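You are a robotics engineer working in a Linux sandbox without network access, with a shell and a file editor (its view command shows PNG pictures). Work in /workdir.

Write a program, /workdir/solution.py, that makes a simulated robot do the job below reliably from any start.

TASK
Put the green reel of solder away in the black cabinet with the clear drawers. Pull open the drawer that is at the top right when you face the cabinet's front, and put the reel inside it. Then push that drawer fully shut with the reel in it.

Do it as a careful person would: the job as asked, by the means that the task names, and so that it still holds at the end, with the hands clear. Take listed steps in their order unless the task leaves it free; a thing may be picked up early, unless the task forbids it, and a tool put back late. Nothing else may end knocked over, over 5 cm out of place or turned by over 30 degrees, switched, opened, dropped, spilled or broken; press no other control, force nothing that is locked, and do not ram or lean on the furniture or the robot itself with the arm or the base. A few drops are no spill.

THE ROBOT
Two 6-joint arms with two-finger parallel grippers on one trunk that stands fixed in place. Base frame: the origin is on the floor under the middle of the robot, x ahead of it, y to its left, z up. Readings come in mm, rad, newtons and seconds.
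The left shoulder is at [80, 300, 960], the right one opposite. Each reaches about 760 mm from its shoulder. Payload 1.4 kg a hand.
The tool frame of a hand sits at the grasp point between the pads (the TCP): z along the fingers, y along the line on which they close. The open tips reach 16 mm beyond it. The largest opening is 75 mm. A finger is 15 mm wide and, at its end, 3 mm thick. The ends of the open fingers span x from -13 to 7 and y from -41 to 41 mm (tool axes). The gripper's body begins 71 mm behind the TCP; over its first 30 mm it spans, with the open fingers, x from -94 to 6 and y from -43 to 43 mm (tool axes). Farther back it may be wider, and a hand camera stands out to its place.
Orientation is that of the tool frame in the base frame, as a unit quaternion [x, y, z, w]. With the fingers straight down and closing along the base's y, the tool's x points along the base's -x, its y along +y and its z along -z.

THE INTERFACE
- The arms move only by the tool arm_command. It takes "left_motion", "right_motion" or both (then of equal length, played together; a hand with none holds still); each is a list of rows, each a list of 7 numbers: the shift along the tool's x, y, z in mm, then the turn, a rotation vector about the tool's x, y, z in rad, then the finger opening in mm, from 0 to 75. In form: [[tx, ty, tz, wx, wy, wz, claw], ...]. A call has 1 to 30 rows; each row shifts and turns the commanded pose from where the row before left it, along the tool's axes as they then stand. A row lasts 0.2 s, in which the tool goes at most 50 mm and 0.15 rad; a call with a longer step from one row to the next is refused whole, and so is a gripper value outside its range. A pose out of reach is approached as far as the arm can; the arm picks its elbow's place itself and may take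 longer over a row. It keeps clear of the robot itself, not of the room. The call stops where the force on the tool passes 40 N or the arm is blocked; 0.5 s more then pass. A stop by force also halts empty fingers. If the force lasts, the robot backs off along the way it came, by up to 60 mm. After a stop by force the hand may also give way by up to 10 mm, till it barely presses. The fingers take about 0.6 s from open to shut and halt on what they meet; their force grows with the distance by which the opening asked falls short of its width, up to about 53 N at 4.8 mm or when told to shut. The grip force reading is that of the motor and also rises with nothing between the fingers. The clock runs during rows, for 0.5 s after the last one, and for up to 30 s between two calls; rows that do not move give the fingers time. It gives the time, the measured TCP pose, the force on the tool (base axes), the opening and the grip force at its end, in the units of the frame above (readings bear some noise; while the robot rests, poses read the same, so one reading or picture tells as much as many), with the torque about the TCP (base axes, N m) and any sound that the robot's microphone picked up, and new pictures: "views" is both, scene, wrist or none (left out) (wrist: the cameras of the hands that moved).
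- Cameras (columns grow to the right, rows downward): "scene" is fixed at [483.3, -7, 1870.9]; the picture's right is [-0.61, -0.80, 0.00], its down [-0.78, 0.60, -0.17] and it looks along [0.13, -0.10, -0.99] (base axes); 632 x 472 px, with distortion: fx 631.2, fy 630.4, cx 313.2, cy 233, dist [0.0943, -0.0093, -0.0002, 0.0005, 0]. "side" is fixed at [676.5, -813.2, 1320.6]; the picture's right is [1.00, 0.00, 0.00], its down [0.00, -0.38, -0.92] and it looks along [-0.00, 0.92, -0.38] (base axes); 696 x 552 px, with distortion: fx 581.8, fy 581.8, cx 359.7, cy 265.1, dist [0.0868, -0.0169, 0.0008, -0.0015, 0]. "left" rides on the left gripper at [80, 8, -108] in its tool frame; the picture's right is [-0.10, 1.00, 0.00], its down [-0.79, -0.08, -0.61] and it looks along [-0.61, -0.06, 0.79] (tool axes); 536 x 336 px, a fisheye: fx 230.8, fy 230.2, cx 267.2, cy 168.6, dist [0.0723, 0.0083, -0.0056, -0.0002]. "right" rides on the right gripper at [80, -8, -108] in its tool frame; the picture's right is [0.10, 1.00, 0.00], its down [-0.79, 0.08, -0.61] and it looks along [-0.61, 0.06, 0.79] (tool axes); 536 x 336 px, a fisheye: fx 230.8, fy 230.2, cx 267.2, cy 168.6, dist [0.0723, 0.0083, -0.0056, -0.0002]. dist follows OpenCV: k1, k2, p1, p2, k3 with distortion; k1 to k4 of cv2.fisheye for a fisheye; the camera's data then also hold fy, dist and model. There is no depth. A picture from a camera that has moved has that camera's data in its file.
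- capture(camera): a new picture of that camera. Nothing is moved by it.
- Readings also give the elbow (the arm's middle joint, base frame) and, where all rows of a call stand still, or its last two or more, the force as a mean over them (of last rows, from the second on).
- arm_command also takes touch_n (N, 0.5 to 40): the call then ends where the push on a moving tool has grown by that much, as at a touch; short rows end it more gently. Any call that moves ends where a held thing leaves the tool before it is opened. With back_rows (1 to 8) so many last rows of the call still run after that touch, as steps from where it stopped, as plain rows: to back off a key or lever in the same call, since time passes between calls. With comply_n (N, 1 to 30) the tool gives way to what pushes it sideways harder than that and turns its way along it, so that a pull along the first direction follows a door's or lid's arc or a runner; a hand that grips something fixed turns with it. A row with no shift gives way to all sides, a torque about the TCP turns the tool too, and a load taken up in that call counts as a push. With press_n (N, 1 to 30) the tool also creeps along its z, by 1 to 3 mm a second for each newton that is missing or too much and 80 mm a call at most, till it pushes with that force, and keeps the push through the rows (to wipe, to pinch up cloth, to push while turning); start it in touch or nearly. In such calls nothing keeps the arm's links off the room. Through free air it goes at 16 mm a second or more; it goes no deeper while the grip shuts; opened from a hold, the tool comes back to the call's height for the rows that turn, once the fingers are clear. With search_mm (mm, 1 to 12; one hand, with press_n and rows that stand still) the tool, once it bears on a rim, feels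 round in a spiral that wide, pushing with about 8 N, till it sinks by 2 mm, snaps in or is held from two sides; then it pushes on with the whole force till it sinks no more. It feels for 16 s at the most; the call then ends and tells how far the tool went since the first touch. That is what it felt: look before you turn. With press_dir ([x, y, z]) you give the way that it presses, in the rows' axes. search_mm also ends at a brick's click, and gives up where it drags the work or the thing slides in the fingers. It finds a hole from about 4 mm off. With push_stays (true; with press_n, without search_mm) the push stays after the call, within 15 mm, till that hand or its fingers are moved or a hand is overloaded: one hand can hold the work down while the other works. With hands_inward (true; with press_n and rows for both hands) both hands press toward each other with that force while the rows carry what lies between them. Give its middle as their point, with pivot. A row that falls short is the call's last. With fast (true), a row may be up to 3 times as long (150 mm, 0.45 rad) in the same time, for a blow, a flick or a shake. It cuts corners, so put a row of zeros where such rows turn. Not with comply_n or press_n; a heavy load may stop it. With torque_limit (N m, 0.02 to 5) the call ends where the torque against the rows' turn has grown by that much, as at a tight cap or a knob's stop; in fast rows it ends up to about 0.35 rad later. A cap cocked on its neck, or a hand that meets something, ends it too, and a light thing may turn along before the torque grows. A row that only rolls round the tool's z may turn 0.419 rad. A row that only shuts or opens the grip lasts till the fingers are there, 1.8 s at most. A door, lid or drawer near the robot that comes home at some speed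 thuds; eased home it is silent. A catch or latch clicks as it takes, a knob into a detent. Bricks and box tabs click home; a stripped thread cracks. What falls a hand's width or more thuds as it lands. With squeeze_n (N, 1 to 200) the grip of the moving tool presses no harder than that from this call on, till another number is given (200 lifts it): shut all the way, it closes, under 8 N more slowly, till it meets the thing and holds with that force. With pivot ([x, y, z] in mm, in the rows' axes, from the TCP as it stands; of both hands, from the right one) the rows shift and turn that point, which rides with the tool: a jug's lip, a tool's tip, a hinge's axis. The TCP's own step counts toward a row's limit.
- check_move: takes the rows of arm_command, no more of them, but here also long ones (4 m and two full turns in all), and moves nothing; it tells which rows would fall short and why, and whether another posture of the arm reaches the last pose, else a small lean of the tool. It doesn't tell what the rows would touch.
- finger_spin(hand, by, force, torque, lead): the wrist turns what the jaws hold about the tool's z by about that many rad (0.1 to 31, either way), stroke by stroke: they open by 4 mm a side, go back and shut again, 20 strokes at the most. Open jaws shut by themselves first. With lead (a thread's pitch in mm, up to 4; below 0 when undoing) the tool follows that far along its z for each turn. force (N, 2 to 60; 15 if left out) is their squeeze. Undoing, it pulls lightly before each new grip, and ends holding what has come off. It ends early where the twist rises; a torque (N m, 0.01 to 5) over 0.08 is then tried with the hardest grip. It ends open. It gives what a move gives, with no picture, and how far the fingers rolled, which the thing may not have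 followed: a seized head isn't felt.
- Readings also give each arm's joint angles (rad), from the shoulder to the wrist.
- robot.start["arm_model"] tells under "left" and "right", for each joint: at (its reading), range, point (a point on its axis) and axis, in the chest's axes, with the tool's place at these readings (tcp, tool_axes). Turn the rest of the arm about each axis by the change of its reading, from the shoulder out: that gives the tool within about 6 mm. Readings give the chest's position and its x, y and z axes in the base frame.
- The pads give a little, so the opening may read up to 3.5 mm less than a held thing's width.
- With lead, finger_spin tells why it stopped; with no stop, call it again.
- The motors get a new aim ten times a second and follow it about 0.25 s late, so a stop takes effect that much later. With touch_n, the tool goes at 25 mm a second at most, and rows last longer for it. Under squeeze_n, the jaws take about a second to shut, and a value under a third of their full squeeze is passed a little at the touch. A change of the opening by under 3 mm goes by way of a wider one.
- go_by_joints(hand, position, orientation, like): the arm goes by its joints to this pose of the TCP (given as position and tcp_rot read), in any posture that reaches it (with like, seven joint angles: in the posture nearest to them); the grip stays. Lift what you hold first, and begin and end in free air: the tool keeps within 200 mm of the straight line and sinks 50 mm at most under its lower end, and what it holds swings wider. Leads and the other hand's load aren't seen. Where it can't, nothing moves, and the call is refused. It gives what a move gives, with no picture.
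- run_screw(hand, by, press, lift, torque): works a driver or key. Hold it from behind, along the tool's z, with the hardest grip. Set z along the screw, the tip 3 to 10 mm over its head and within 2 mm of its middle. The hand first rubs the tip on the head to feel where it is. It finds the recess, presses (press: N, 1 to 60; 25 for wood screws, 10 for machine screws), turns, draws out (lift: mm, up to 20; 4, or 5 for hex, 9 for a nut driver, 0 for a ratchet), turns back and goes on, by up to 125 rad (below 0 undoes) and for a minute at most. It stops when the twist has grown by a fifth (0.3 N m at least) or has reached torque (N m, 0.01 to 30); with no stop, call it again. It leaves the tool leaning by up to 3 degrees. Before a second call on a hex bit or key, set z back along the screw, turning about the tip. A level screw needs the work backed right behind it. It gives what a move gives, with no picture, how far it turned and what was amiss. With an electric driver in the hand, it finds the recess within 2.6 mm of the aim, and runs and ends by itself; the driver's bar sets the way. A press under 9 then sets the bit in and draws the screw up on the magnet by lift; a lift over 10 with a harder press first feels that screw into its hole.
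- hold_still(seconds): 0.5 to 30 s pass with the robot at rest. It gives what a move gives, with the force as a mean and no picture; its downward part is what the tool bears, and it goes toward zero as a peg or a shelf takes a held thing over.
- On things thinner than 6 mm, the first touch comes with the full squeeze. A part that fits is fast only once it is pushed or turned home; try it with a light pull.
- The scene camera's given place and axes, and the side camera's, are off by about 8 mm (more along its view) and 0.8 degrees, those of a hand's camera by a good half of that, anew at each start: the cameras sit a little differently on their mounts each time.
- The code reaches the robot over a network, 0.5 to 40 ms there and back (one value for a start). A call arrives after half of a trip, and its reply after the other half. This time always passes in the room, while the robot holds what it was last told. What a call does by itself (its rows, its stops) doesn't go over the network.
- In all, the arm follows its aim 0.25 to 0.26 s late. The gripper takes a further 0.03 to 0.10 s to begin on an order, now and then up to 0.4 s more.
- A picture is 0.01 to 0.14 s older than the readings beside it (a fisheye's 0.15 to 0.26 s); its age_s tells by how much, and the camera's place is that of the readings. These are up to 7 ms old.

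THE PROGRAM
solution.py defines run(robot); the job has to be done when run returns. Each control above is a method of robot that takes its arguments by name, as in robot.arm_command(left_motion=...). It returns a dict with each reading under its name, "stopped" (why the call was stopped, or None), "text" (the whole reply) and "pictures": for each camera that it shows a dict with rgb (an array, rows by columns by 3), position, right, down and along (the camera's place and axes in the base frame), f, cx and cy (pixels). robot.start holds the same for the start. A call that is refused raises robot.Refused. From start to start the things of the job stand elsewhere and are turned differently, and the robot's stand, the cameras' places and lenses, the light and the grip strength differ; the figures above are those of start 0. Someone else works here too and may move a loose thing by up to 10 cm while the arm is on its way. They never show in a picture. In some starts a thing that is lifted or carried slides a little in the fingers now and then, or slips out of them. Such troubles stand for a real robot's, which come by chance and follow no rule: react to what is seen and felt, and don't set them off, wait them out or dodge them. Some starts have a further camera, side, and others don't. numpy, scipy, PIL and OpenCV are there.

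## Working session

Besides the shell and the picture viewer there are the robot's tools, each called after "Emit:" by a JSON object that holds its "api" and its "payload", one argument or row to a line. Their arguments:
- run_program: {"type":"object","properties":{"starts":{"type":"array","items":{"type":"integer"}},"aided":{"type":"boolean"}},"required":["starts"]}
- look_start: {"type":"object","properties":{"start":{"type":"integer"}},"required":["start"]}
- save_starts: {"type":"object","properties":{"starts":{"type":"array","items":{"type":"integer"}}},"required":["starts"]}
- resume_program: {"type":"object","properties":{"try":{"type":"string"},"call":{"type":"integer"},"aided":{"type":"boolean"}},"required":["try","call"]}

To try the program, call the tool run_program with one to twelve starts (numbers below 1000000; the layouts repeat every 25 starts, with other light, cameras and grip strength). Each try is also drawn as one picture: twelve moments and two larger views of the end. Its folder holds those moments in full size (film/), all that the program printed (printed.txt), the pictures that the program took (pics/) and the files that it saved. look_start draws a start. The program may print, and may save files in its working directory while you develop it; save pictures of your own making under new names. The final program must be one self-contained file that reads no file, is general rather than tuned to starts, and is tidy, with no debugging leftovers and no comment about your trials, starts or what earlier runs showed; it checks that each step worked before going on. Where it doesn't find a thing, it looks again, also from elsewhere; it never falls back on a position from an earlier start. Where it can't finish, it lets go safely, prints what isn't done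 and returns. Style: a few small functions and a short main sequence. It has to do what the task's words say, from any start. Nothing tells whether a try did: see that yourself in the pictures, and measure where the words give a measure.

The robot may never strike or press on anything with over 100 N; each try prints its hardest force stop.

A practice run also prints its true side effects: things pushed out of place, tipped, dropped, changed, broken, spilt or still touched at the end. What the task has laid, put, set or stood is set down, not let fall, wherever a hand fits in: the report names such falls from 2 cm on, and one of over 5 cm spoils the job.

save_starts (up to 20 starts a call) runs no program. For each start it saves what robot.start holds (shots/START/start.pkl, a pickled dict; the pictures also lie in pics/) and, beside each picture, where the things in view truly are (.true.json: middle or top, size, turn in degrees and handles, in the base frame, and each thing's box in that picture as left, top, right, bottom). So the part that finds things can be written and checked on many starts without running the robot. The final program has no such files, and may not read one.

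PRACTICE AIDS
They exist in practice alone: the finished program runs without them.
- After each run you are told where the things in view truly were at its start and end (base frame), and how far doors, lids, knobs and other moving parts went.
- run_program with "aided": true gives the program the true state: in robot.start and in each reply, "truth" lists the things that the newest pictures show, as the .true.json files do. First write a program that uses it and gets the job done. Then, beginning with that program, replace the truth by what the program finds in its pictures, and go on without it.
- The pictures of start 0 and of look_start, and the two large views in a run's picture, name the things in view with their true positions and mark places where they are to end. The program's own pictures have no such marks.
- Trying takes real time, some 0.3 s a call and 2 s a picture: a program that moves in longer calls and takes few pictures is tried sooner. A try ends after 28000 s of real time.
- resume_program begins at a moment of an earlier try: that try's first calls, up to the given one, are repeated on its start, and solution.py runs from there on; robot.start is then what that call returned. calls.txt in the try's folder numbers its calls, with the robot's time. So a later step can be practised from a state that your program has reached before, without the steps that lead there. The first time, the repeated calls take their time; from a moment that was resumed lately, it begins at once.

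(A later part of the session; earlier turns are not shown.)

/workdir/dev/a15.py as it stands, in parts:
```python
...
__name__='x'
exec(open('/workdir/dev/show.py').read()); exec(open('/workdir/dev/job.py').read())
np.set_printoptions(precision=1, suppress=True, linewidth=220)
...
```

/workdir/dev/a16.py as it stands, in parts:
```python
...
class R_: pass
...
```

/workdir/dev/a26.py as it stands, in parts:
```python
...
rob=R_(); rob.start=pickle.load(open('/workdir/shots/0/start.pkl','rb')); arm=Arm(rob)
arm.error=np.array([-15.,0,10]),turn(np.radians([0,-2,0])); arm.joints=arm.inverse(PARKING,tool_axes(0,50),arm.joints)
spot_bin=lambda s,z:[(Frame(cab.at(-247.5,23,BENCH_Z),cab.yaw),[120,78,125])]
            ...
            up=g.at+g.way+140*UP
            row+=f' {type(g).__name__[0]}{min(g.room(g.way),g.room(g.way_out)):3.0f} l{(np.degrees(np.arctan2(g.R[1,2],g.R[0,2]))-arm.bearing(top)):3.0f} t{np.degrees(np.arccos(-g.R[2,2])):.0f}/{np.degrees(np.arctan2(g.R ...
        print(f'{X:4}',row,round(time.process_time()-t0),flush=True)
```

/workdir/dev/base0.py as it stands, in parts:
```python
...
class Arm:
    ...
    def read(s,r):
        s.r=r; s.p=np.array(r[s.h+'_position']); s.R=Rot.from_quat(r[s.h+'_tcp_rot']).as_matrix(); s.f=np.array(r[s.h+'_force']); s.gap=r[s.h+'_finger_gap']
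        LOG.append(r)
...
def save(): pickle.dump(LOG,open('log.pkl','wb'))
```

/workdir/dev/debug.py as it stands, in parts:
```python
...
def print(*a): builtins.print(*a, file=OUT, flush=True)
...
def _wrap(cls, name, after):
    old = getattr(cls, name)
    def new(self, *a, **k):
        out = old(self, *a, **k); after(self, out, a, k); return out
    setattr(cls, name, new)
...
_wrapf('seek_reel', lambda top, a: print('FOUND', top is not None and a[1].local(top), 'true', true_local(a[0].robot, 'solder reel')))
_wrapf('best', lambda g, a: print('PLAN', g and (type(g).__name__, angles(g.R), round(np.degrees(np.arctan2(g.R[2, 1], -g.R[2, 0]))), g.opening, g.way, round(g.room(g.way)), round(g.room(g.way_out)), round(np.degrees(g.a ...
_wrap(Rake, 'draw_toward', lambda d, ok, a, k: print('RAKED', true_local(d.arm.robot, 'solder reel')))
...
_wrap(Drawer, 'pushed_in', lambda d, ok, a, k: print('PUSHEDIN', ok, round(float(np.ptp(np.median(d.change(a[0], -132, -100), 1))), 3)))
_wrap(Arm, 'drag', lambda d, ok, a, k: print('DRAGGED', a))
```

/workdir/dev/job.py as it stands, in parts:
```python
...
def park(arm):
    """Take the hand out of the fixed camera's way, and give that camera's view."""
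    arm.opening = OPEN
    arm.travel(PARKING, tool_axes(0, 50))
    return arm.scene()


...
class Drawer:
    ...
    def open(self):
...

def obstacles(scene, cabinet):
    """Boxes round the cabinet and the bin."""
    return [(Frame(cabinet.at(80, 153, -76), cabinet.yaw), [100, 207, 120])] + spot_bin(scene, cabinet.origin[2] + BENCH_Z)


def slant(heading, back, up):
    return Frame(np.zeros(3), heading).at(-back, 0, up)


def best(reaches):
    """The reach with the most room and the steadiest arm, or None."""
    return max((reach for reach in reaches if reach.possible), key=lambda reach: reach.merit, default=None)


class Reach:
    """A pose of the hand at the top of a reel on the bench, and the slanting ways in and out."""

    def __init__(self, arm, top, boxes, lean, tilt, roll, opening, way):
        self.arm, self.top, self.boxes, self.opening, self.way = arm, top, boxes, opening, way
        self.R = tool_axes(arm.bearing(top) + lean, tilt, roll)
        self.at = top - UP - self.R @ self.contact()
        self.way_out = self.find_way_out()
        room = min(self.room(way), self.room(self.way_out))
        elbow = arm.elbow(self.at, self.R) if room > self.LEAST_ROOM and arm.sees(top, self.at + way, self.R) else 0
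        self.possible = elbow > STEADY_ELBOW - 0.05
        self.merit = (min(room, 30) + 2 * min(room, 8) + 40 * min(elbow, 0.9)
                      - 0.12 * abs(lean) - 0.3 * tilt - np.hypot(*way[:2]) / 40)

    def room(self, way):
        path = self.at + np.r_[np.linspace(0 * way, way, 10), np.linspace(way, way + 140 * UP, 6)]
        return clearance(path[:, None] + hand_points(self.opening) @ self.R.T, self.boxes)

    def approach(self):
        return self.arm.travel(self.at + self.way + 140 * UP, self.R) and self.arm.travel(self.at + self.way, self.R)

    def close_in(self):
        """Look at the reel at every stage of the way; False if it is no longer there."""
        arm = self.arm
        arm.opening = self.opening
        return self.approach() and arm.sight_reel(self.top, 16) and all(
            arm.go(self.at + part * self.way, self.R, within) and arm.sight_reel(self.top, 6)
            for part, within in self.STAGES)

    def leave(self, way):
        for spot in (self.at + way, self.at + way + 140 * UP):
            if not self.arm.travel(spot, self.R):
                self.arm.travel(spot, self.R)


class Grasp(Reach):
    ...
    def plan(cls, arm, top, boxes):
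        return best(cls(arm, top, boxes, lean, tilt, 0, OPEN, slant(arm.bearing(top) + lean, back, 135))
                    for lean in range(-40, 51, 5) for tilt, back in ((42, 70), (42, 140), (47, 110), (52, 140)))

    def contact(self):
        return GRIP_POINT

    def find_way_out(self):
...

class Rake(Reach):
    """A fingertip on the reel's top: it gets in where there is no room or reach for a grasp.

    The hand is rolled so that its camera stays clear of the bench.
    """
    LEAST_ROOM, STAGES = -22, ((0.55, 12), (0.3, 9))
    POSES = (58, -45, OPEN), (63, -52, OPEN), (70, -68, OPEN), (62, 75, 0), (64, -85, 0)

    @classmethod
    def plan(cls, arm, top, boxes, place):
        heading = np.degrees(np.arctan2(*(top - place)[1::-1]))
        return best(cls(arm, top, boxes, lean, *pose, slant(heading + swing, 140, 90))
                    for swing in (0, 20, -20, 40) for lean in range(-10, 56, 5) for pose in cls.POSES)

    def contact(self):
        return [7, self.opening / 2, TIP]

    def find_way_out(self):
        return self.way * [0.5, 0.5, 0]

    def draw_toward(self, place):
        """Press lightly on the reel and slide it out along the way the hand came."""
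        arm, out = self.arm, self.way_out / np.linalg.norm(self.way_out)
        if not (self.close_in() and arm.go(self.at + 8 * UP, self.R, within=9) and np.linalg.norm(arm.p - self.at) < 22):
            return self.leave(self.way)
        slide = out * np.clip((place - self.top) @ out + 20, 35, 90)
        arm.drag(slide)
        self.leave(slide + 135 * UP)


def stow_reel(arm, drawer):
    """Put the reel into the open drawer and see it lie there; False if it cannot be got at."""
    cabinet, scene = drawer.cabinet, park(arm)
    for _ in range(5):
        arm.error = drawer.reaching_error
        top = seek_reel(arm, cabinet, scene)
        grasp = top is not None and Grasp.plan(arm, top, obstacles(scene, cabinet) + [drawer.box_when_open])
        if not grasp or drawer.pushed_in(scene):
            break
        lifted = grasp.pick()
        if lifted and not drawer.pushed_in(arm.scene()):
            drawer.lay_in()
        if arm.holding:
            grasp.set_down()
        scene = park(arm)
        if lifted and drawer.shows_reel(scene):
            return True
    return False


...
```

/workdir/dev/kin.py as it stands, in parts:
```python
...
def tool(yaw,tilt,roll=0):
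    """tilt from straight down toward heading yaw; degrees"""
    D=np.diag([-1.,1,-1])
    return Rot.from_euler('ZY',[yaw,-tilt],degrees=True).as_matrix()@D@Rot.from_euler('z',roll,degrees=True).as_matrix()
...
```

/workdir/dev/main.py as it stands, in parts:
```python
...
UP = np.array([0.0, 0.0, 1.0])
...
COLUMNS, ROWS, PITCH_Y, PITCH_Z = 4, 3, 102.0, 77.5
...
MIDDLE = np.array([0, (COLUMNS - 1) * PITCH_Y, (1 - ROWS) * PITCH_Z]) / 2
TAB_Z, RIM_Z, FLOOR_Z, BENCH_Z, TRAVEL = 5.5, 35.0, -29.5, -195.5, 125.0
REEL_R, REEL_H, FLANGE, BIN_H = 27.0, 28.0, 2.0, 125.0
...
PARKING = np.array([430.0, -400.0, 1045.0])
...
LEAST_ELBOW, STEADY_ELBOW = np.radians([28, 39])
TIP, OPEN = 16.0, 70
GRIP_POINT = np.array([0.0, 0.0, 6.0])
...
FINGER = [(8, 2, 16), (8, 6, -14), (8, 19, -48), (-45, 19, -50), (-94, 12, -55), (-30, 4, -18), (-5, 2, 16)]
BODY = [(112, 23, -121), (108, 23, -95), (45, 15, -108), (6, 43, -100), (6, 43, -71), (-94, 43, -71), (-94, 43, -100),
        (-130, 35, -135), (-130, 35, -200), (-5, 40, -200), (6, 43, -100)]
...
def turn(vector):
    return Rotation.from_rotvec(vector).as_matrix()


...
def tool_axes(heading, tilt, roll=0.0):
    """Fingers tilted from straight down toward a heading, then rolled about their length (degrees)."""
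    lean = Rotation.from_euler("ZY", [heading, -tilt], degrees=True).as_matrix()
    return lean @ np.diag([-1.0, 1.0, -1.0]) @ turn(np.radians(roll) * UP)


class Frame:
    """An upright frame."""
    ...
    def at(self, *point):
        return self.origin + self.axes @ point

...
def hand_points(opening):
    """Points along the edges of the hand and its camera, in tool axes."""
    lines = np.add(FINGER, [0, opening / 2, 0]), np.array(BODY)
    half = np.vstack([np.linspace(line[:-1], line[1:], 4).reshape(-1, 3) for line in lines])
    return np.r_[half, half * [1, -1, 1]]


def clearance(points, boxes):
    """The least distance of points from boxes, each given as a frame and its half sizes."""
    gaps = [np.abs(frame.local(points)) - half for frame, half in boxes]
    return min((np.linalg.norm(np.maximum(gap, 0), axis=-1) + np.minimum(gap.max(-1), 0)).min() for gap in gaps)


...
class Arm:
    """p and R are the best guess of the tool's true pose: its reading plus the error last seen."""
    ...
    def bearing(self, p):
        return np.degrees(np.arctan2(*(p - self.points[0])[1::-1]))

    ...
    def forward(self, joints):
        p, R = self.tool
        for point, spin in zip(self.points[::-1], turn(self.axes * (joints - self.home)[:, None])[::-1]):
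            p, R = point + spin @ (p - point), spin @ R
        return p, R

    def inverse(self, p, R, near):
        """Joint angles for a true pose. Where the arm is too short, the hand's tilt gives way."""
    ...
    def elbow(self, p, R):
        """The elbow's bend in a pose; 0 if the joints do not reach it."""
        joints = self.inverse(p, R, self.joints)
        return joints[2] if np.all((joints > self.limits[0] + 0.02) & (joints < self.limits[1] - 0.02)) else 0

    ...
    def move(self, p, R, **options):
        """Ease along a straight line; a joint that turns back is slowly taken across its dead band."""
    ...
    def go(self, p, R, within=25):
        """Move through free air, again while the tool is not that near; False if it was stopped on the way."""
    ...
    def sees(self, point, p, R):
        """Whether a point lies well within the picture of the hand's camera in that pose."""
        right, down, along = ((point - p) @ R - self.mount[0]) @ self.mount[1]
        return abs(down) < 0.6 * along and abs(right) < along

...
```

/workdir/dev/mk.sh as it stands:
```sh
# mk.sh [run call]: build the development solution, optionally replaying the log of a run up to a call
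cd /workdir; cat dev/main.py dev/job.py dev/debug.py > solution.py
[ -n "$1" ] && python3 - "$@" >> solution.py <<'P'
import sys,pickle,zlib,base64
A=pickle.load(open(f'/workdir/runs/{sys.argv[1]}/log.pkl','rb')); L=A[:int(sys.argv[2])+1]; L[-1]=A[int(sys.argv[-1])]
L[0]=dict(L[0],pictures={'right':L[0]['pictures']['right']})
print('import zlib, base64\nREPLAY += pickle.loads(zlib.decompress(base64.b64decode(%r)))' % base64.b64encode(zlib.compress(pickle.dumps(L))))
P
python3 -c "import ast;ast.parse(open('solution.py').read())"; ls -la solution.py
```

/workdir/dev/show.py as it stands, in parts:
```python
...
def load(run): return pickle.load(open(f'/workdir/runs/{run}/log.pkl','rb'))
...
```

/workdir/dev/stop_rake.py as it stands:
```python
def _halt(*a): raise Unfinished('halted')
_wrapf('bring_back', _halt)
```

```bash
cd /workdir; python3 - <<'E'
from PIL import Image
import json
a=Image.open('shots/0/pics/000_side.png'); print(a.size)
j=json.load(open('shots/0/pics/000_side.true.json')); j=j if isinstance(j,list) else j.get('things',j)
for t in j:
    if any(k in t['name'] for k in ('bin','reel','wood','cabinet')): print(t)
a=a.crop((200,250,620,552)).resize((1260,906),Image.LANCZOS); a.save('pics/z.png')
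E
cat dev/show.py | head -30; ls runs/043_start18/pics | head -50
```

```text
(696, 552)
{'name': 'top right small parts cabinet drawer', 'centre': [860.0, -73.0, 925.0], 'handles': [[777.0, -73.0, 941.0]], 'moves': 'slides', 'axis': [-1.0, 0.0, 0.0], 'now': 0.0, 'shut_open': [0.0, 125.0], 'box': [427, 281, 446, 353]}
{'name': 'solder reel', 'centre': [689.0, -197.0, 754.0], 'size': [54.0, 54.0, 28.0], 'yaw': 175.0, 'tilt': 0, 'foot_top_z': [740.0, 768.0], 'box': [354, 458, 395, 504]}
{'name': 'parts bin', 'centre': [540.0, -50.0, 802.0], 'size': [150.0, 235.0, 125.0], 'yaw': -90.0, 'tilt': 0, 'foot_top_z': [740.0, 865.0], 'handles': [[426.0, -50.0, 805.0]], 'box': [186, 327, 352, 451]}
import sys,pickle,json
exec(open('/workdir/dev/main.py').read())
from PIL import Image
def load(run): return pickle.load(open(f'/workdir/runs/{run}/log.pkl','rb'))
def draw(r,scale=1.0,gamma=.8):
    pic=list(r['pictures'].values())[0]; v=View(pic)
    im=cv2.resize((255*(v.rgb/255)**gamma).astype('uint8'),None,fx=scale,fy=scale,interpolation=cv2.INTER_CUBIC)
    if 'after' in r:
        v.p,v.R=r['after']
        if r['kind']=='locate':
            P=fronts_outline(Frame(*r['args'][0]))[0]
        else: P=reel_outline(r['args'][0],v.p)[0]
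        for u in v.pixels(P): cv2.circle(im,tuple(((u+.5)*scale).astype(int).tolist()),1,(255,0,0),-1)
    return im[::-1,::-1] if pic['model']=='fisheye' else im
def sheet(ims,cols):
    h=max(i.shape[0] for i in ims); w=max(i.shape[1] for i in ims); W=np.zeros((h*-(-len(ims)//cols),w*cols,3),'uint8')
    for k,i in enumerate(ims): W[k//cols*h:k//cols*h+i.shape[0],k%cols*w:k%cols*w+i.shape[1]]=i
    Image.fromarray(W).save('/workdir/pics/z.png')
if __name__=='__main__':
    ims=[]
    for a in sys.argv[3:]:
        run,idx=a.split(':'); L=load(run)
        ims+=[draw(L[int(i)],float(sys.argv[2])) for i in idx.split(',')]
    sheet(ims,int(sys.argv[1]))
059_scene.json
059_scene.png
061_right.json
061_right.png
062_right.json
062_right.png
083_scene.json
083_scene.png
085_scene.json
085_scene.png
089_right.json
089_right.png
091_right.json
091_right.png
093_right.json
093_right.png
101_scene.json
101_scene.png
103_right.json
103_right.png
104_right.json
104_right.png
109_right.json
109_right.png
130_scene.json
130_scene.png
132_right.json
132_right.png
133_right.json
133_right.png
137_right.json
137_right.png
142_scene.json
142_scene.png
144_right.json
144_right.png
145_right.json
145_right.png
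163_scene.json
163_scene.png
165_scene.json
165_scene.png
167_right.json
167_right.png
168_right.json
168_right.png
172_right.json
172_right.png
193_scene.json
193_scene.png
```

View /workdir/pics/z.png

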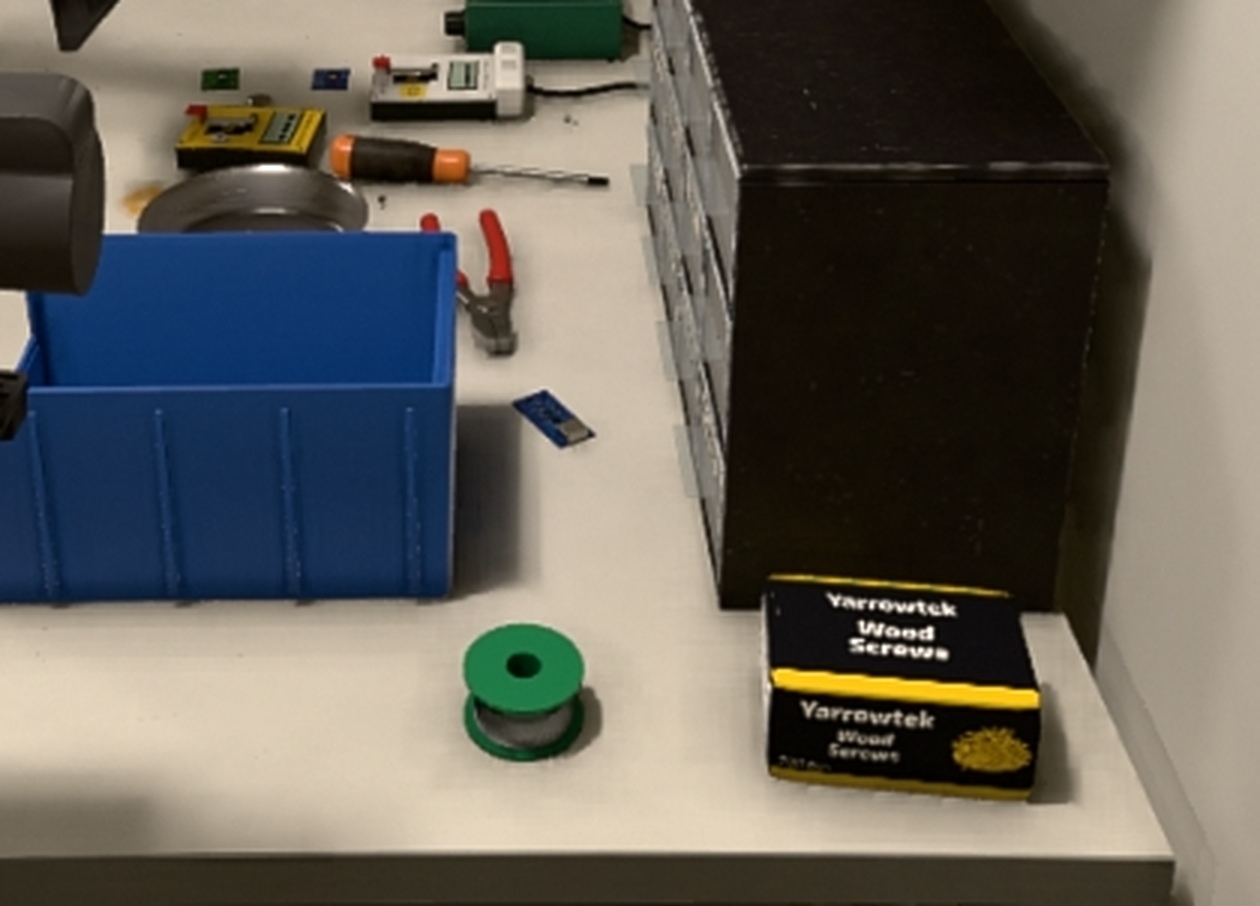

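```bash
cd /workdir; cat > dev/a41.py <<'E'
import sys,time
args=sys.argv[1:]; sys.argv=['x','g']
exec(open('/workdir/dev/a16.py').read())
rob=R_(); rob.start=pickle.load(open('/workdir/shots/0/start.pkl','rb')); arm=Arm(rob)
arm.error=np.array([15.,10,6]),turn(np.radians([-4,0,4])); arm.joints=arm.inverse(PARKING,tool_axes(0,50),arm.joints)
print(np.degrees(arm.limits), arm.points, arm.tool[0])
for a in args:
  cab={'A':Frame(np.array([787,-73,935.5]),0),'B':Frame(np.array([787,-173,935.5]),0),'C':Frame(np.array([717,-113,935.5]),-45)}[a]
  boxes={'cab':[(Frame(cab.at(80, 153, -76), cab.yaw), [80, 207, 120])]+[(Frame(cab.at(-10,0,TAB_Z-k*PITCH_Z),cab.yaw),[10,2,18]) for k in range(3)],'bin':[(Frame(cab.at(-247.5,23,BENCH_Z),cab.yaw),[118,76,125])],'bench':[(Frame(cab.at(0,0,BENCH_Z-100),0),[900,900,100])]}
  for X,Y in ((-47,-52),(-80,-34),(-76,-54),(-55,-30),(-60,-75)):
    top=cab.at(X,Y,BENCH_Z+REEL_H); print(a,X,Y,'bearing',round(arm.bearing(top)))
    for tilt in (20,30,40,46,52,58):
        row=''
        for lean in range(-10,71,10):
            R=tool_axes(arm.bearing(top)+lean,tilt); at=top-UP-R@GRIP_POINT
            P=at+hand_points(OPEN)@R.T
            c={k:clearance(P,b) for k,b in boxes.items()}; k=min(c,key=c.get)
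            j=arm.inverse(at,R,arm.joints); p,Rr=arm.forward(j)
            row+=f' {c[k]:4.0f}{k[:2]} e{np.degrees(j[2]):3.0f}'
        print(tilt,row)
E
python3 dev/a41.py A
```

```text
[[-145.1  -85.1   28.   -85.1    4.9 -115.1]
 [ 170.1  115.1  172.1   85.1  175.1  115.1]] [[  60.  -300.1  919. ]
 [  80.  -300.   959.9]
 [ 198.1 -299.6 1196. ]
 [ 440.6 -298.7 1126.5]
 [ 480.9 -298.6 1052.9]
 [ 441.8 -299.  1017.2]] [ 399.2 -300.2  885.7]
A -47 -52 bearing 14
20   -24ca e 28  -16ca e 28   -6ca e 28  -15ca e 28  -29ca e 28  -30ca e 28  -25ca e 28  -16ca e 28   -9ca e 28
30   -13bi e 28   -4bi e 28    3ca e 28    3ca e 28   -6ca e 28  -16ca e 28  -17ca e 28  -12ca e 28   -8ca e 28
40   -15bi e 28   -8bi e 28   -2bi e 28    4bi e 28    9ca e 28   -1ca e 28  -10ca e 28   -7ca e 28   -5ca e 28
46   -17bi e 28  -11bi e 28   -7bi e 28    4bi e 28   13bi e 28    8ca e 28   -1ca e 28   -4ca e 28   -3ca e 28
52   -17bi e 43  -14bi e 47   -7bi e 46    4be e 41    4be e 28    4be e 28    4be e 28    1ca e 28   -1ca e 28
58   -26bi e 56  -18bi e 58  -11be e 58  -11be e 54  -11be e 46  -11be e 28  -11be e 28  -11be e 28  -11be e 28
A -80 -34 bearing 17
20   -26bi e 28   -7bi e 28   -4bi e 28   -7bi e 28   -8bi e 28  -10bi e 28  -10bi e 28   -6bi e 28   -5bi e 28
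30   -25bi e 28  -18bi e 28  -17bi e 28  -18bi e 28  -13bi e 28  -14bi e 28   -9bi e 28   -7bi e 28   -5bi e 28
40   -32bi e 28  -27bi e 33  -28bi e 32  -20bi e 28  -18bi e 28  -15bi e 28  -11bi e 28   -6bi e 28   -5bi e 28
46   -36bi e 50  -33bi e 52  -28bi e 52  -18bi e 48  -20bi e 40  -14bi e 28  -10bi e 28   -8bi e 28   -5bi e 28
52   -41bi e 62  -37bi e 64  -27bi e 63  -21bi e 60  -22bi e 54  -16bi e 42  -11bi e 28   -7bi e 28   -5bi e 28
58   -47bi e 70  -36bi e 72  -27bi e 72  -23bi e 69  -20bi e 63  -14bi e 53  -11be e 35  -11be e 28  -11be e 28
A -76 -54 bearing 15
20   -10bi e 28   -4bi e 28   -2bi e 28   -5ca e 28   -5ca e 28   -6bi e 28   -0ca e 28   -1bi e 28    0bi e 28
30   -16bi e 28  -13bi e 28  -13bi e 28   -7bi e 28   -9bi e 28   -3bi e 28   -3bi e 28    0bi e 28    0bi e 28
40   -25bi e 30  -22bi e 34  -14bi e 33  -11bi e 28   -8bi e 28   -7bi e 28   -2bi e 28    1bi e 28   -0bi e 28
46   -29bi e 51  -22bi e 53  -13bi e 52  -14bi e 49   -8bi e 41   -3bi e 28   -3bi e 28   -1bi e 28    2bi e 28
52   -34bi e 62  -22bi e 64  -12bi e 64  -16bi e 61  -11bi e 55   -6bi e 43   -2bi e 28    2bi e 28    4be e 28
58   -35bi e 71  -23bi e 73  -15bi e 72  -15bi e 69  -11be e 64  -11be e 54  -11be e 36  -11be e 28  -11be e 28
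A -55 -30 bearing 16
20   -31bi e 28  -12bi e 28  -25ca e 28  -26ca e 28  -26ca e 28  -22ca e 28  -15ca e 28   -7ca e 28   -0ca e 28
30   -30bi e 28  -12bi e 28   -8bi e 28  -14ca e 28  -14ca e 28  -12ca e 28   -8ca e 28   -3ca e 28    0ca e 28
40   -30bi e 28  -19bi e 28  -16bi e 28  -10bi e 28   -3bi e 28   -2ca e 28   -1ca e 28    2ca e 28   -2ca e 28
46   -30bi e 28  -23bi e 28  -17bi e 28  -10bi e 28   -3bi e 28    4ca e 28    3ca e 28    4ca e 28    2ca e 28
52   -35bi e 45  -28bi e 48  -23bi e 48  -10bi e 43   -1bi e 32    3bi e 28    4be e 28    4be e 28    2ca e 28
58   -35bi e 57  -27bi e 60  -21bi e 59  -12bi e 55  -11be e 47  -11be e 31  -11be e 28  -11be e 28  -11be e 28
A -60 -75 bearing 13
20   -12ca e 28   -4ca e 28    3ca e 28    3ca e 28   -4ca e 28  -13ca e 28  -13ca e 28   -5ca e 28    4ca e 28
30    -3bi e 28    3bi e 28    5bi e 28   12bi e 28   10bi e 28    9ca e 28   -3ca e 28    0ca e 28    6ca e 28
40    -7bi e 28   -5bi e 28    4bi e 28    6bi e 28   11bi e 28   14be e 28   14ca e 28    6ca e 28    9ca e 28
46   -13bi e 42   -5bi e 45    5bi e 44    3bi e 39   10bi e 28   14be e 28   14be e 28   14be e 28   12ca e 28
52   -17bi e 56   -4bi e 58    4be e 58    2bi e 54    4be e 47    4be e 31    4be e 28    4be e 28    4be e 28
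58   -17bi e 65  -11be e 68  -11be e 67  -11be e 64  -11be e 57  -11be e 46  -11be e 28  -11be e 28  -11be e 28
```

```bash
cd /workdir; cat > dev/a42.py <<'E'
import sys,time,itertools
args=sys.argv[1:]; sys.argv=['x','g']
exec(open('/workdir/dev/a16.py').read())
rob=R_(); rob.start=pickle.load(open('/workdir/shots/0/start.pkl','rb')); arm=Arm(rob)
arm.error=np.array([12.,10,4]),turn(np.radians([-4,0,4])); arm.joints=arm.inverse(PARKING,tool_axes(0,50),arm.joints)
def dense(opening):
    lines = np.add(FINGER, [0, opening / 2, 0]), np.array(BODY)
    half = np.vstack([np.linspace(line[:-1], line[1:], 8).reshape(-1, 3) for line in lines])
    return np.r_[half, half * [1, -1, 1]]
for a in args:
  cab={'A':Frame(np.array([787,-73,935.5]),0),'B':Frame(np.array([787,-173,935.5]),0),'C':Frame(np.array([717,-113,935.5]),-45)}[a]
  boxes={'cab':[(Frame(cab.at(80, 153, -76), cab.yaw), [80, 207, 120])]+[(Frame(cab.at(-10,0,TAB_Z-k*PITCH_Z),cab.yaw),[10,2,18]) for k in range(3)],'bin':[(Frame(cab.at(-247.5,23,BENCH_Z),cab.yaw),[118,76,125])],'bench':[(Frame(cab.at(0,0,BENCH_Z-100),0),[900,900,100])],
    'scr':[(Frame(cab.at(60,-125,BENCH_Z),cab.yaw),[55,42,52])]}
  for X,Y in ((-47,-52),(-80,-34),(-76,-54),(-55,-30),(-60,-75)):
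    top=cab.at(X,Y,BENCH_Z+REEL_H); print(a,X,Y,'bearing',round(arm.bearing(top)))
    for az,rho in ((0,0),(45,38),(70,38),(90,38),(110,38)):
      tip=top+Frame(np.zeros(3),cab.yaw+az).at(rho,0,-8*(rho>0)); res=[]
      for tilt,roll,lean,op in itertools.product(range(46,88,4),range(-110,111,10),range(-5,71,5),(0,35,70)):
        R=tool_axes(arm.bearing(top)+lean,tilt,roll); at=tip-R@[7,-np.sign(roll-.1)*(op/2+1),16]
        P=at+dense(op)@R.T
        c={k:clearance(P,b) for k,b in boxes.items()}; k=min(c,key=c.get)
        res.append((c[k],k,tilt,roll,lean,op,at,R))
      res.sort(key=lambda r:-r[0]); out=[]
      for r in res[:2500]:
        if np.linalg.norm(r[6]-r[7][:,2]*190-arm.points[1]-arm.error[0])>600: continue
        e=np.degrees(arm.elbow(r[6],r[7]))
        if e>36 and not any(o[5]==r[5] and np.sign(o[3])==np.sign(r[3]) for o in out): out.append(r[:6]+(e,))
        if len(out)>=3: break
      print('  az',az,' | '.join(f'{o[0]:3.0f}{o[1][:3]} t{o[2]} r{o[3]:4} l{o[4]} o{o[5]:2} e{o[6]:.0f}' for o in out),flush=True)
E
time python3 dev/a42.py A
```

```text
A -47 -52 bearing 14
  az 0  19cab t82 r -70 l55 o70 e53 |  18bin t74 r  60 l40 o70 e40 |  17bin t78 r -80 l55 o35 e58
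  az 45   2ben t66 r -40 l5 o70 e48 |  -1bin t58 r -40 l15 o 0 e43 |  -3cab t62 r -40 l10 o35 e45
  az 70   3bin t58 r -40 l20 o35 e45 |   2ben t58 r -20 l10 o70 e37 |  -2bin t54 r -30 l25 o 0 e37
  az 90   3ben t58 r -30 l30 o35 e45 |   2ben t58 r -20 l20 o70 e41 |  -3bin t54 r -30 l35 o 0 e41
  az 110   4cab t58 r -30 l25 o70 e50 |   3bin t54 r   0 l20 o70 e39 |  -0bin t54 r -20 l30 o35 e42
A -80 -34 bearing 17
  az 0  19bin t82 r  80 l45 o70 e40 |  18bin t62 r  60 l40 o 0 e39 |  16bin t74 r  70 l45 o35 e40
  az 45   2bin t58 r -30 l30 o35 e46 |   1ben t62 r -30 l20 o70 e54 |  -6bin t54 r -20 l35 o 0 e37
  az 70   2bin t58 r -30 l35 o70 e40 |  -3ben t58 r -20 l40 o35 e39 |  -7ben t58 r   0 l25 o70 e43
  az 90   2bin t58 r -20 l40 o70 e37 |  -7ben t58 r   0 l30 o70 e46 |  -9bin t58 r   0 l40 o35 e39
  az 110  -2bin t78 r  70 l50 o35 e36 |  -7bin t74 r  70 l45 o 0 e43 |  -7bin t54 r 110 l35 o70 e38
A -76 -54 bearing 15
  az 0  27ben t70 r  70 l45 o35 e38 |  27scr t74 r  80 l45 o70 e40 |  26bin t62 r  70 l40 o 0 e38
  az 45  11bin t54 r -30 l30 o35 e38 |  10ben t58 r -30 l15 o70 e50 |   4ben t54 r   0 l15 o70 e36
  az 70   5cab t54 r -20 l25 o70 e39 |   3bin t54 r   0 l20 o70 e42 |   2bin t54 r -20 l35 o35 e38
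  az 90   5bin t54 r -20 l35 o70 e37 |   4ben t54 r   0 l30 o70 e38 |   3bin t70 r  60 l45 o35 e41
  az 110   7bin t78 r  80 l50 o70 e38 |   6ben t70 r  70 l45 o 0 e44 |   5bin t82 r  90 l45 o35 e40
A -55 -30 bearing 16
  az 0  12scr t54 r -20 l15 o70 e42 |  12ben t54 r   0 l15 o70 e41 |  10bin t54 r -20 l30 o35 e37
  az 45  -0bin t62 r -40 l20 o35 e45 |  -5bin t58 r -30 l25 o 0 e38 |  -8ben t62 r -20 l10 o70 e38
  az 70  -3bin t58 r -40 l25 o35 e44 |  -5ben t58 r -30 l35 o 0 e41 |  -6bin t62 r -50 l15 o70 e51
  az 90  -1bin t58 r -30 l35 o35 e40 |  -2bin t58 r -40 l25 o70 e44 |  -8ben t58 r -20 l40 o 0 e40
  az 110   2bin t58 r -30 l35 o70 e41 |  -3ben t58 r -20 l40 o35 e39 |  -7ben t58 r   0 l25 o70 e44
A -60 -75 bearing 13
  az 0  27ben t46 r   0 l5 o70 e39 |  27ben t74 r  90 l40 o35 e37 |  27ben t74 r -90 l55 o35 e68
  az 45  11bin t58 r -50 l0 o70 e44 |  11bin t54 r -30 l10 o35 e39 |  10bin t70 r -80 l55 o 0 e49
  az 70  12bin t54 r -30 l30 o35 e40 |  10scr t58 r -40 l10 o70 e53 |   8bin t70 r -80 l60 o 0 e49
  az 90  12ben t54 r -20 l20 o70 e46 |  12ben t82 r  70 l45 o70 e37 |  11bin t50 r   0 l15 o70 e38
  az 110  15bin t70 r  70 l45 o35 e39 |  13bin t78 r  70 l50 o70 e36 |  11ben t62 r  60 l40 o 0 e41
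real	3m9.876s
user	3m9.860s
sys	0m0.080s
```

```bash
cd /workdir; cp dev/main.py dev/main_043.py; cp dev/job.py dev/job_043.py; python3 - <<'E'
import re
s=open('dev/job.py').read()
a=s.index('def obstacles('); b=s.index('def slant(')
s=s[:a]+'''def obstacles(scene, cabinet):
    """Boxes round the cabinet, its tabs and the bin."""
    body, tabs = (Frame(cabinet.origin + cabinet.axes @ MIDDLE + x * cabinet.axes[:, 0], cabinet.yaw) for x in (90, -10))
    return [(body, [92, 207, 120]), (tabs, [10, 178, 86])] + spot_bin(scene, cabinet.origin[2] + BENCH_Z)


'''+s[b:]
a=s.index('class Reach:'); b=s.index('    def room(self, way)')
s=s[:a]+'''class Reach:
    """A pose of the hand at the top of a reel on the bench, and the slanting ways in and out."""

    def __init__(self, arm, top, boxes, lean, tilt, roll, way):
        self.arm, self.top, self.boxes, self.way = arm, top, boxes, way
        self.R = tool_axes(arm.bearing(top) + lean, tilt, roll)
        self.at = top + self.offset()
        self.way_out = self.find_way_out()
        room = min(self.room(way), self.room(self.way_out))
        elbow = arm.elbow(self.at, self.R) if room > self.LEAST_ROOM and arm.sees(top, self.at + way, self.R) else 0
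        self.possible = elbow > STEADY_ELBOW - 0.05
        self.merit = (min(room, 30) + 2 * min(room, 8) + 40 * min(elbow, 0.9)
                      - 0.12 * abs(lean) - 0.3 * tilt - np.hypot(*way[:2]) / 40)

'''+s[b:]
s=s.replace('hand_points(self.opening)','hand_points(OPEN)').replace('arm.opening = self.opening','arm.opening = OPEN')
s=s.replace('cls(arm, top, boxes, lean, tilt, 0, OPEN, slant(','cls(arm, top, boxes, lean, tilt, 0, slant(')
s=s.replace('''    def contact(self):
        return GRIP_POINT
''','''    def offset(self):
        return -UP - self.R @ GRIP_POINT
''')
a=s.index('class Rake('); b=s.index('def stow_reel')
s=s[:a]+'''class Rake(Reach):
    """The left fingertip hooked behind the reel: it gets in where there is no room or reach for a grasp.

    The flatter the hand lies, the more it is rolled, so that its camera stays clear of the bench.
    """
    LEAST_ROOM, STAGES = -18, ((0.55, 12), (0.3, 9))
    POSES = (50, -10), (54, -15), (58, -27), (62, -37), (66, -47)

    @classmethod
    def plan(cls, arm, top, boxes, place):
        heading = np.degrees(np.arctan2(*(top - place)[1::-1]))
        return best(cls(arm, top, boxes, lean, *pose, slant(heading + swing, 140, 90))
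                    for swing in (0, 12, 24, 36) for lean in range(-10, 56, 5) for pose in cls.POSES)

    def offset(self):
        return -self.way * [1, 1, 0] * (REEL_R + 5) / 140 - self.R @ [7, OPEN / 2, -2]

    def find_way_out(self):
        return self.way * [0.5, 0.5, 0]

    def draw_toward(self, place):
        """Reach over the reel, lower the fingertip behind it and slide it out along the way the hand came."""
        arm, out = self.arm, self.way_out / np.linalg.norm(self.way_out)
        if not (self.close_in() and arm.go(self.at + 22 * UP, self.R, 7) and arm.go(self.at, self.R, 7)):
            return self.leave(self.way)
        slide = out * np.clip((place - self.top) @ out + 10, 35, 80)
        arm.move(self.at + slide, self.R)
        self.leave(slide + 135 * UP)


'''+s[b:]
open('dev/job.py','w').write(s)
d=open('dev/debug.py').read()
d=d.replace(' g.opening, g.way',' g.way').replace("_wrap(Arm, 'drag', lambda d, ok, a, k: print('DRAGGED', a))\n",'')
open('dev/debug.py','w').write(d)
t=open('dev/a26.py').read()
t=t.replace(" o{g.opening:2}","").replace("np.array([-15.,0,10]),turn(np.radians([0,-2,0]))","np.array([12.,10,4]),turn(np.radians([-4,0,4]))")
t=t.replace("{np.degrees(arm.elbow(g.at,g.R)):2.0f}'","{np.degrees(arm.elbow(g.at,g.R)):2.0f} b{(g.at+hand_points(OPEN)@g.R.T)[:,2].min()-740:2.0f}'")
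open('dev/a26.py','w').write(t)
E
time python3 dev/a26.py A B C
```

```text
A
 -47  R-13 l 15 t66/-47 w 92 49 b11 R-12 l 10 t66/-47 w 88 51 b11 R  0 l  5 t62/-37 w 67 38 b 7 R 10 l  0 t62/-37 w 64 41 b 7 G 20 l  0 t52/ -0 w  9 53 b 4 G 55 l -0 t52/ -0 w  6 56 b 4 2
 -70  R -9 l 30 t62/-37 w 92 48 b 7 R -4 l 25 t58/-27 w 88 42 b 6 R  2 l 25 t58/-27 w 92 49 b 6 G  4 l 40 t52/ -0 w 53 40 b 4 G 23 l 20 t47/  0 w 29 53 b14 G 54 l  0 t47/  0 w  6 59 b14 1
 -95  R-16 l 30 t58/-27 w 82 50 b 6 R-10 l 30 t54/-15 w 80 40 b 6 R -5 l 25 t54/-15 w 77 49 b 6 R  5 l 25 t54/-15 w 68 50 b 6 G 32 l 45 t52/  0 w 55 56 b 4 G 54 l  0 t42/ -0 w  6 63 b14 1
B
 -47  R-14 l 25 t66/-47 w 92 62 b11 R-13 l 15 t66/-47 w 88 64 b11 R  1 l 15 t58/-27 w 79 47 b 6 R 10 l 10 t62/-37 w 64 54 b 7 G 21 l 10 t52/  0 w 11 56 b 4 G 45 l  0 t52/  0 w -3 55 b 4 1
 -70  R -8 l 40 t62/-37 w 92 57 b 7 R -4 l 35 t58/-27 w 88 51 b 6 R  3 l 20 t58/-27 w 56 53 b 6 R 23 l 25 t54/-15 w 64 42 b 6 G 22 l 25 t47/ -0 w 26 53 b14 G 46 l -0 t47/ -0 w -3 59 b14 1
 -95  R-11 l 45 t54/-15 w 82 36 b 6 R -5 l 45 t54/-15 w 80 38 b 6 R -3 l 40 t54/-15 w 77 47 b 6 R  5 l 35 t54/-15 w 68 52 b 6 G 30 l 50 t52/  0 w 51 52 b 4 G 47 l  0 t42/  0 w -3 62 b14 1
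C
 -47  R-13 l 15 t66/-47 w 92 75 b11 R-13 l 15 t66/-47 w 88 80 b11 R -8 l-10 t50/-10 w 43 69 b13 G 20 l 20 t52/ -0 w 81 95 b 4 G 30 l 20 t42/  0 w 79 95 b14 G 57 l -0 t42/  0 w 57 107 b14 1
 -70  R -9 l  0 t50/-10 w 92 58 b13 R -7 l-10 t50/-10 w 88 66 b13 G  7 l 25 t52/  0 w 89 89 b 4 G 22 l 25 t52/  0 w 88 97 b 4 G 31 l 20 t42/  0 w 81 99 b14 G 58 l  0 t42/ -0 w 59 111 b14 1
 -95  R -1 l  5 t50/-10 w 94 63 b13 R -0 l  5 t50/-10 w 92 70 b13 R  1 l-10 t50/-10 w 77 78 b13 G 19 l 35 t52/  0 w100 96 b 4 G 33 l 20 t42/  0 w 84 103 b14 G 58 l  0 t42/  0 w 61 115 b14 1
real	1m42.678s
user	1m42.146s
sys	0m0.077s
```

```bash
cd /workdir; sed -n '56,66p;80,88p' runs/043_start18/calls.txt | cut -c1-120; python3 - <<'E'
import pickle
L=pickle.load(open('/workdir/runs/043_start18/log.pkl','rb'))
for i in range(24,56): print(i,L[i]['call'],L[i]['kw'].get('camera',''),L[i].get('time'),end=' | ')
E
```

```text
56 175.5 s arm_command
57 182.1 s arm_command
58 182.8 s arm_command
59 182.8 s capture
60 185.6 s arm_command
61 185.6 s capture
62 193.8 s arm_command
63 198.4 s arm_command
64 198.4 s capture
65 202.3 s arm_command
66 202.3 s capture
80 248.8 s arm_command
81 248.8 s capture
82 253.5 s arm_command
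83 256.7 s arm_command
84 259.0 s arm_command
85 261.2 s arm_command
86 261.9 s arm_command
87 263.8 s arm_command
88 268.0 s arm_command
24 arm_command  68.7 | 25 arm_command  75.3 | 26 arm_command  107.8 | 27 arm_command  115.2 | 28 arm_command  121.9 | 29 arm_command  128.6 | 30 capture scene None | 31 arm_command  134.0 | 32 capture right None | 33 capture right None | 34 arm_command  142.1 | 35 arm_command  143.2 | 36 arm_command  147.4 | 37 arm_command  150.1 | 38 arm_command  154.5 | 39 arm_command  156.8 | 40 arm_command  159.2 | 41 arm_command  161.6 | 42 arm_command  162.3 | 43 arm_command  164.0 | 44 arm_command  166.7 | 45 arm_command  171.3 | 46 arm_command  175.5 | 47 arm_command  182.1 | 48 arm_command  182.8 | 49 capture scene None | 50 arm_command  185.6 | 51 capture scene None | 52 arm_command  193.8 | 53 arm_command  198.4 | 54 capture right None | 55 arm_command  202.3 | 
```

```bash
cd /workdir; sh dev/mk.sh 043_start18 50 50; cat dev/stop_rake.py >> solution.py
```

```text
-rw-r--r-- 1 agent agent 4582795 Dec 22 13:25 solution.py
```

Emit:
{"api": "resume_program", "payload": {
  "try": "043_start18",
  "call": 60,
  "aided": true
}}

```text
start 18: the program ran to its end; ended at 387 s after 61 calls; force stops 4, the hardest at 43 N; side effects: none; picture: runs/044_start18/film.png
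truly, at the start (base frame, mm): top right small parts cabinet drawer middle [860.0, -73.0, 925.0], slid to 0.0 (shut 0.0, open 125.0); solder reel middle [682.0, -173.0, 754.0], turned -72.0 degrees; tester's TEST key middle [474.0, 357.0, 764.0], slid to -0.0 (shut 0.0, open 2.0); cell tester's contact clip middle [465.0, 383.0, 770.0], turned to -0.0 degrees (shut 0.0, open 100.0); cell tester middle [495.0, 380.0, 754.0], turned -96.0 degrees; pencil middle [270.0, 250.0, 744.0], turned -90.0 degrees; steel parts dish middle [520.0, 200.0, 761.0], turned -90.0 degrees; rechargeable cell middle [488.0, 475.0, 742.0], turned -66.0 degrees; rechargeable cell middle [529.0, 448.0, 742.0], turned -116.0 degrees; insulating tape middle [445.0, 90.0, 749.0], turned -90.0 degrees; small circuit board middle [450.0, 520.0, 744.0], turned -83.0 degrees; cross screwdriver middle [660.0, 330.0, 755.0], turned -6.0 degrees; cell charger's contact clip middle [600.0, 475.0, 770.0], turned to -0.0 degrees (shut 0.0, open 100.0); small circuit board middle [542.0, 518.0, 744.0], turned -89.0 degrees; pliers middle [658.0, 178.0, 748.0], turned -81.0 degrees; parts bin middle [540.0, -50.0, 802.0], turned -90.0 degrees
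truly, at the end (base frame, mm): top right small parts cabinet drawer middle [860.0, -73.0, 925.0], slid to -0.0 (shut 0.0, open 125.0); solder reel middle [738.0, -126.0, 754.0], turned -74.0 degrees; tester's TEST key middle [474.0, 357.0, 764.0], slid to -0.0 (shut 0.0, open 2.0); cell tester's contact clip middle [465.0, 383.0, 770.0], turned to -0.0 degrees (shut 0.0, open 100.0); cell tester middle [495.0, 380.0, 754.0], turned -96.0 degrees; pencil middle [270.0, 250.0, 744.0], turned -90.0 degrees; steel parts dish middle [520.0, 200.0, 761.0], turned -90.0 degrees; rechargeable cell middle [488.0, 475.0, 742.0], turned -66.0 degrees; rechargeable cell middle [529.0, 448.0, 742.0], turned -116.0 degrees; insulating tape middle [445.0, 90.0, 749.0], turned -90.0 degrees; small circuit board middle [450.0, 520.0, 744.0], turned -83.0 degrees; cross screwdriver middle [660.0, 330.0, 755.0], turned -6.0 degrees; small circuit board middle [542.0, 518.0, 744.0], turned -89.0 degrees; pliers middle [658.0, 178.0, 748.0], turned -81.0 degrees; cell charger middle [641.0, 475.0, 757.0], turned -90.0 degrees; used adapter board middle [270.0, 0.0, 744.0], turned -90.0 degrees
truly, parts that move: top right small parts cabinet drawer slides from 0 (shut) to 125 (open) mm: 0 at the start, 0 to 124.3 on the way, -0 at the end; tester's TEST key slides from 0 (shut) to 2 (open) mm: -0 at the start, -0 to -0 on the way, -0 at the end; cell tester's contact clip turns from 0 (shut) to 100 (open) degrees: -0 at the start, -0 to -0 on the way, -0 at the end; cell charger's contact clip turns from 0 (shut) to 100 (open) degrees: -0 at the start, -0 to -0 on the way, -0 at the end; middle right small parts cabinet drawer slides from 0 (shut) to 125 (open) mm: 0 at the start,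 0 to 0 on the way, 0 at the end; top third small parts cabinet drawer slides from 0 (shut) to 125 (open) mm: 0 at the start, 0 to 0 on the way, 0 at the end; middle third small parts cabinet drawer slides from 0 (shut) to 125 (open) mm: 0 at the start, 0 to 0 on the way, 0 at the end; bottom right small parts cabinet drawer slides from 0 (shut) to 125 (open) mm: 0 at the start, 0 to 0 on the way, 0 at the end
```

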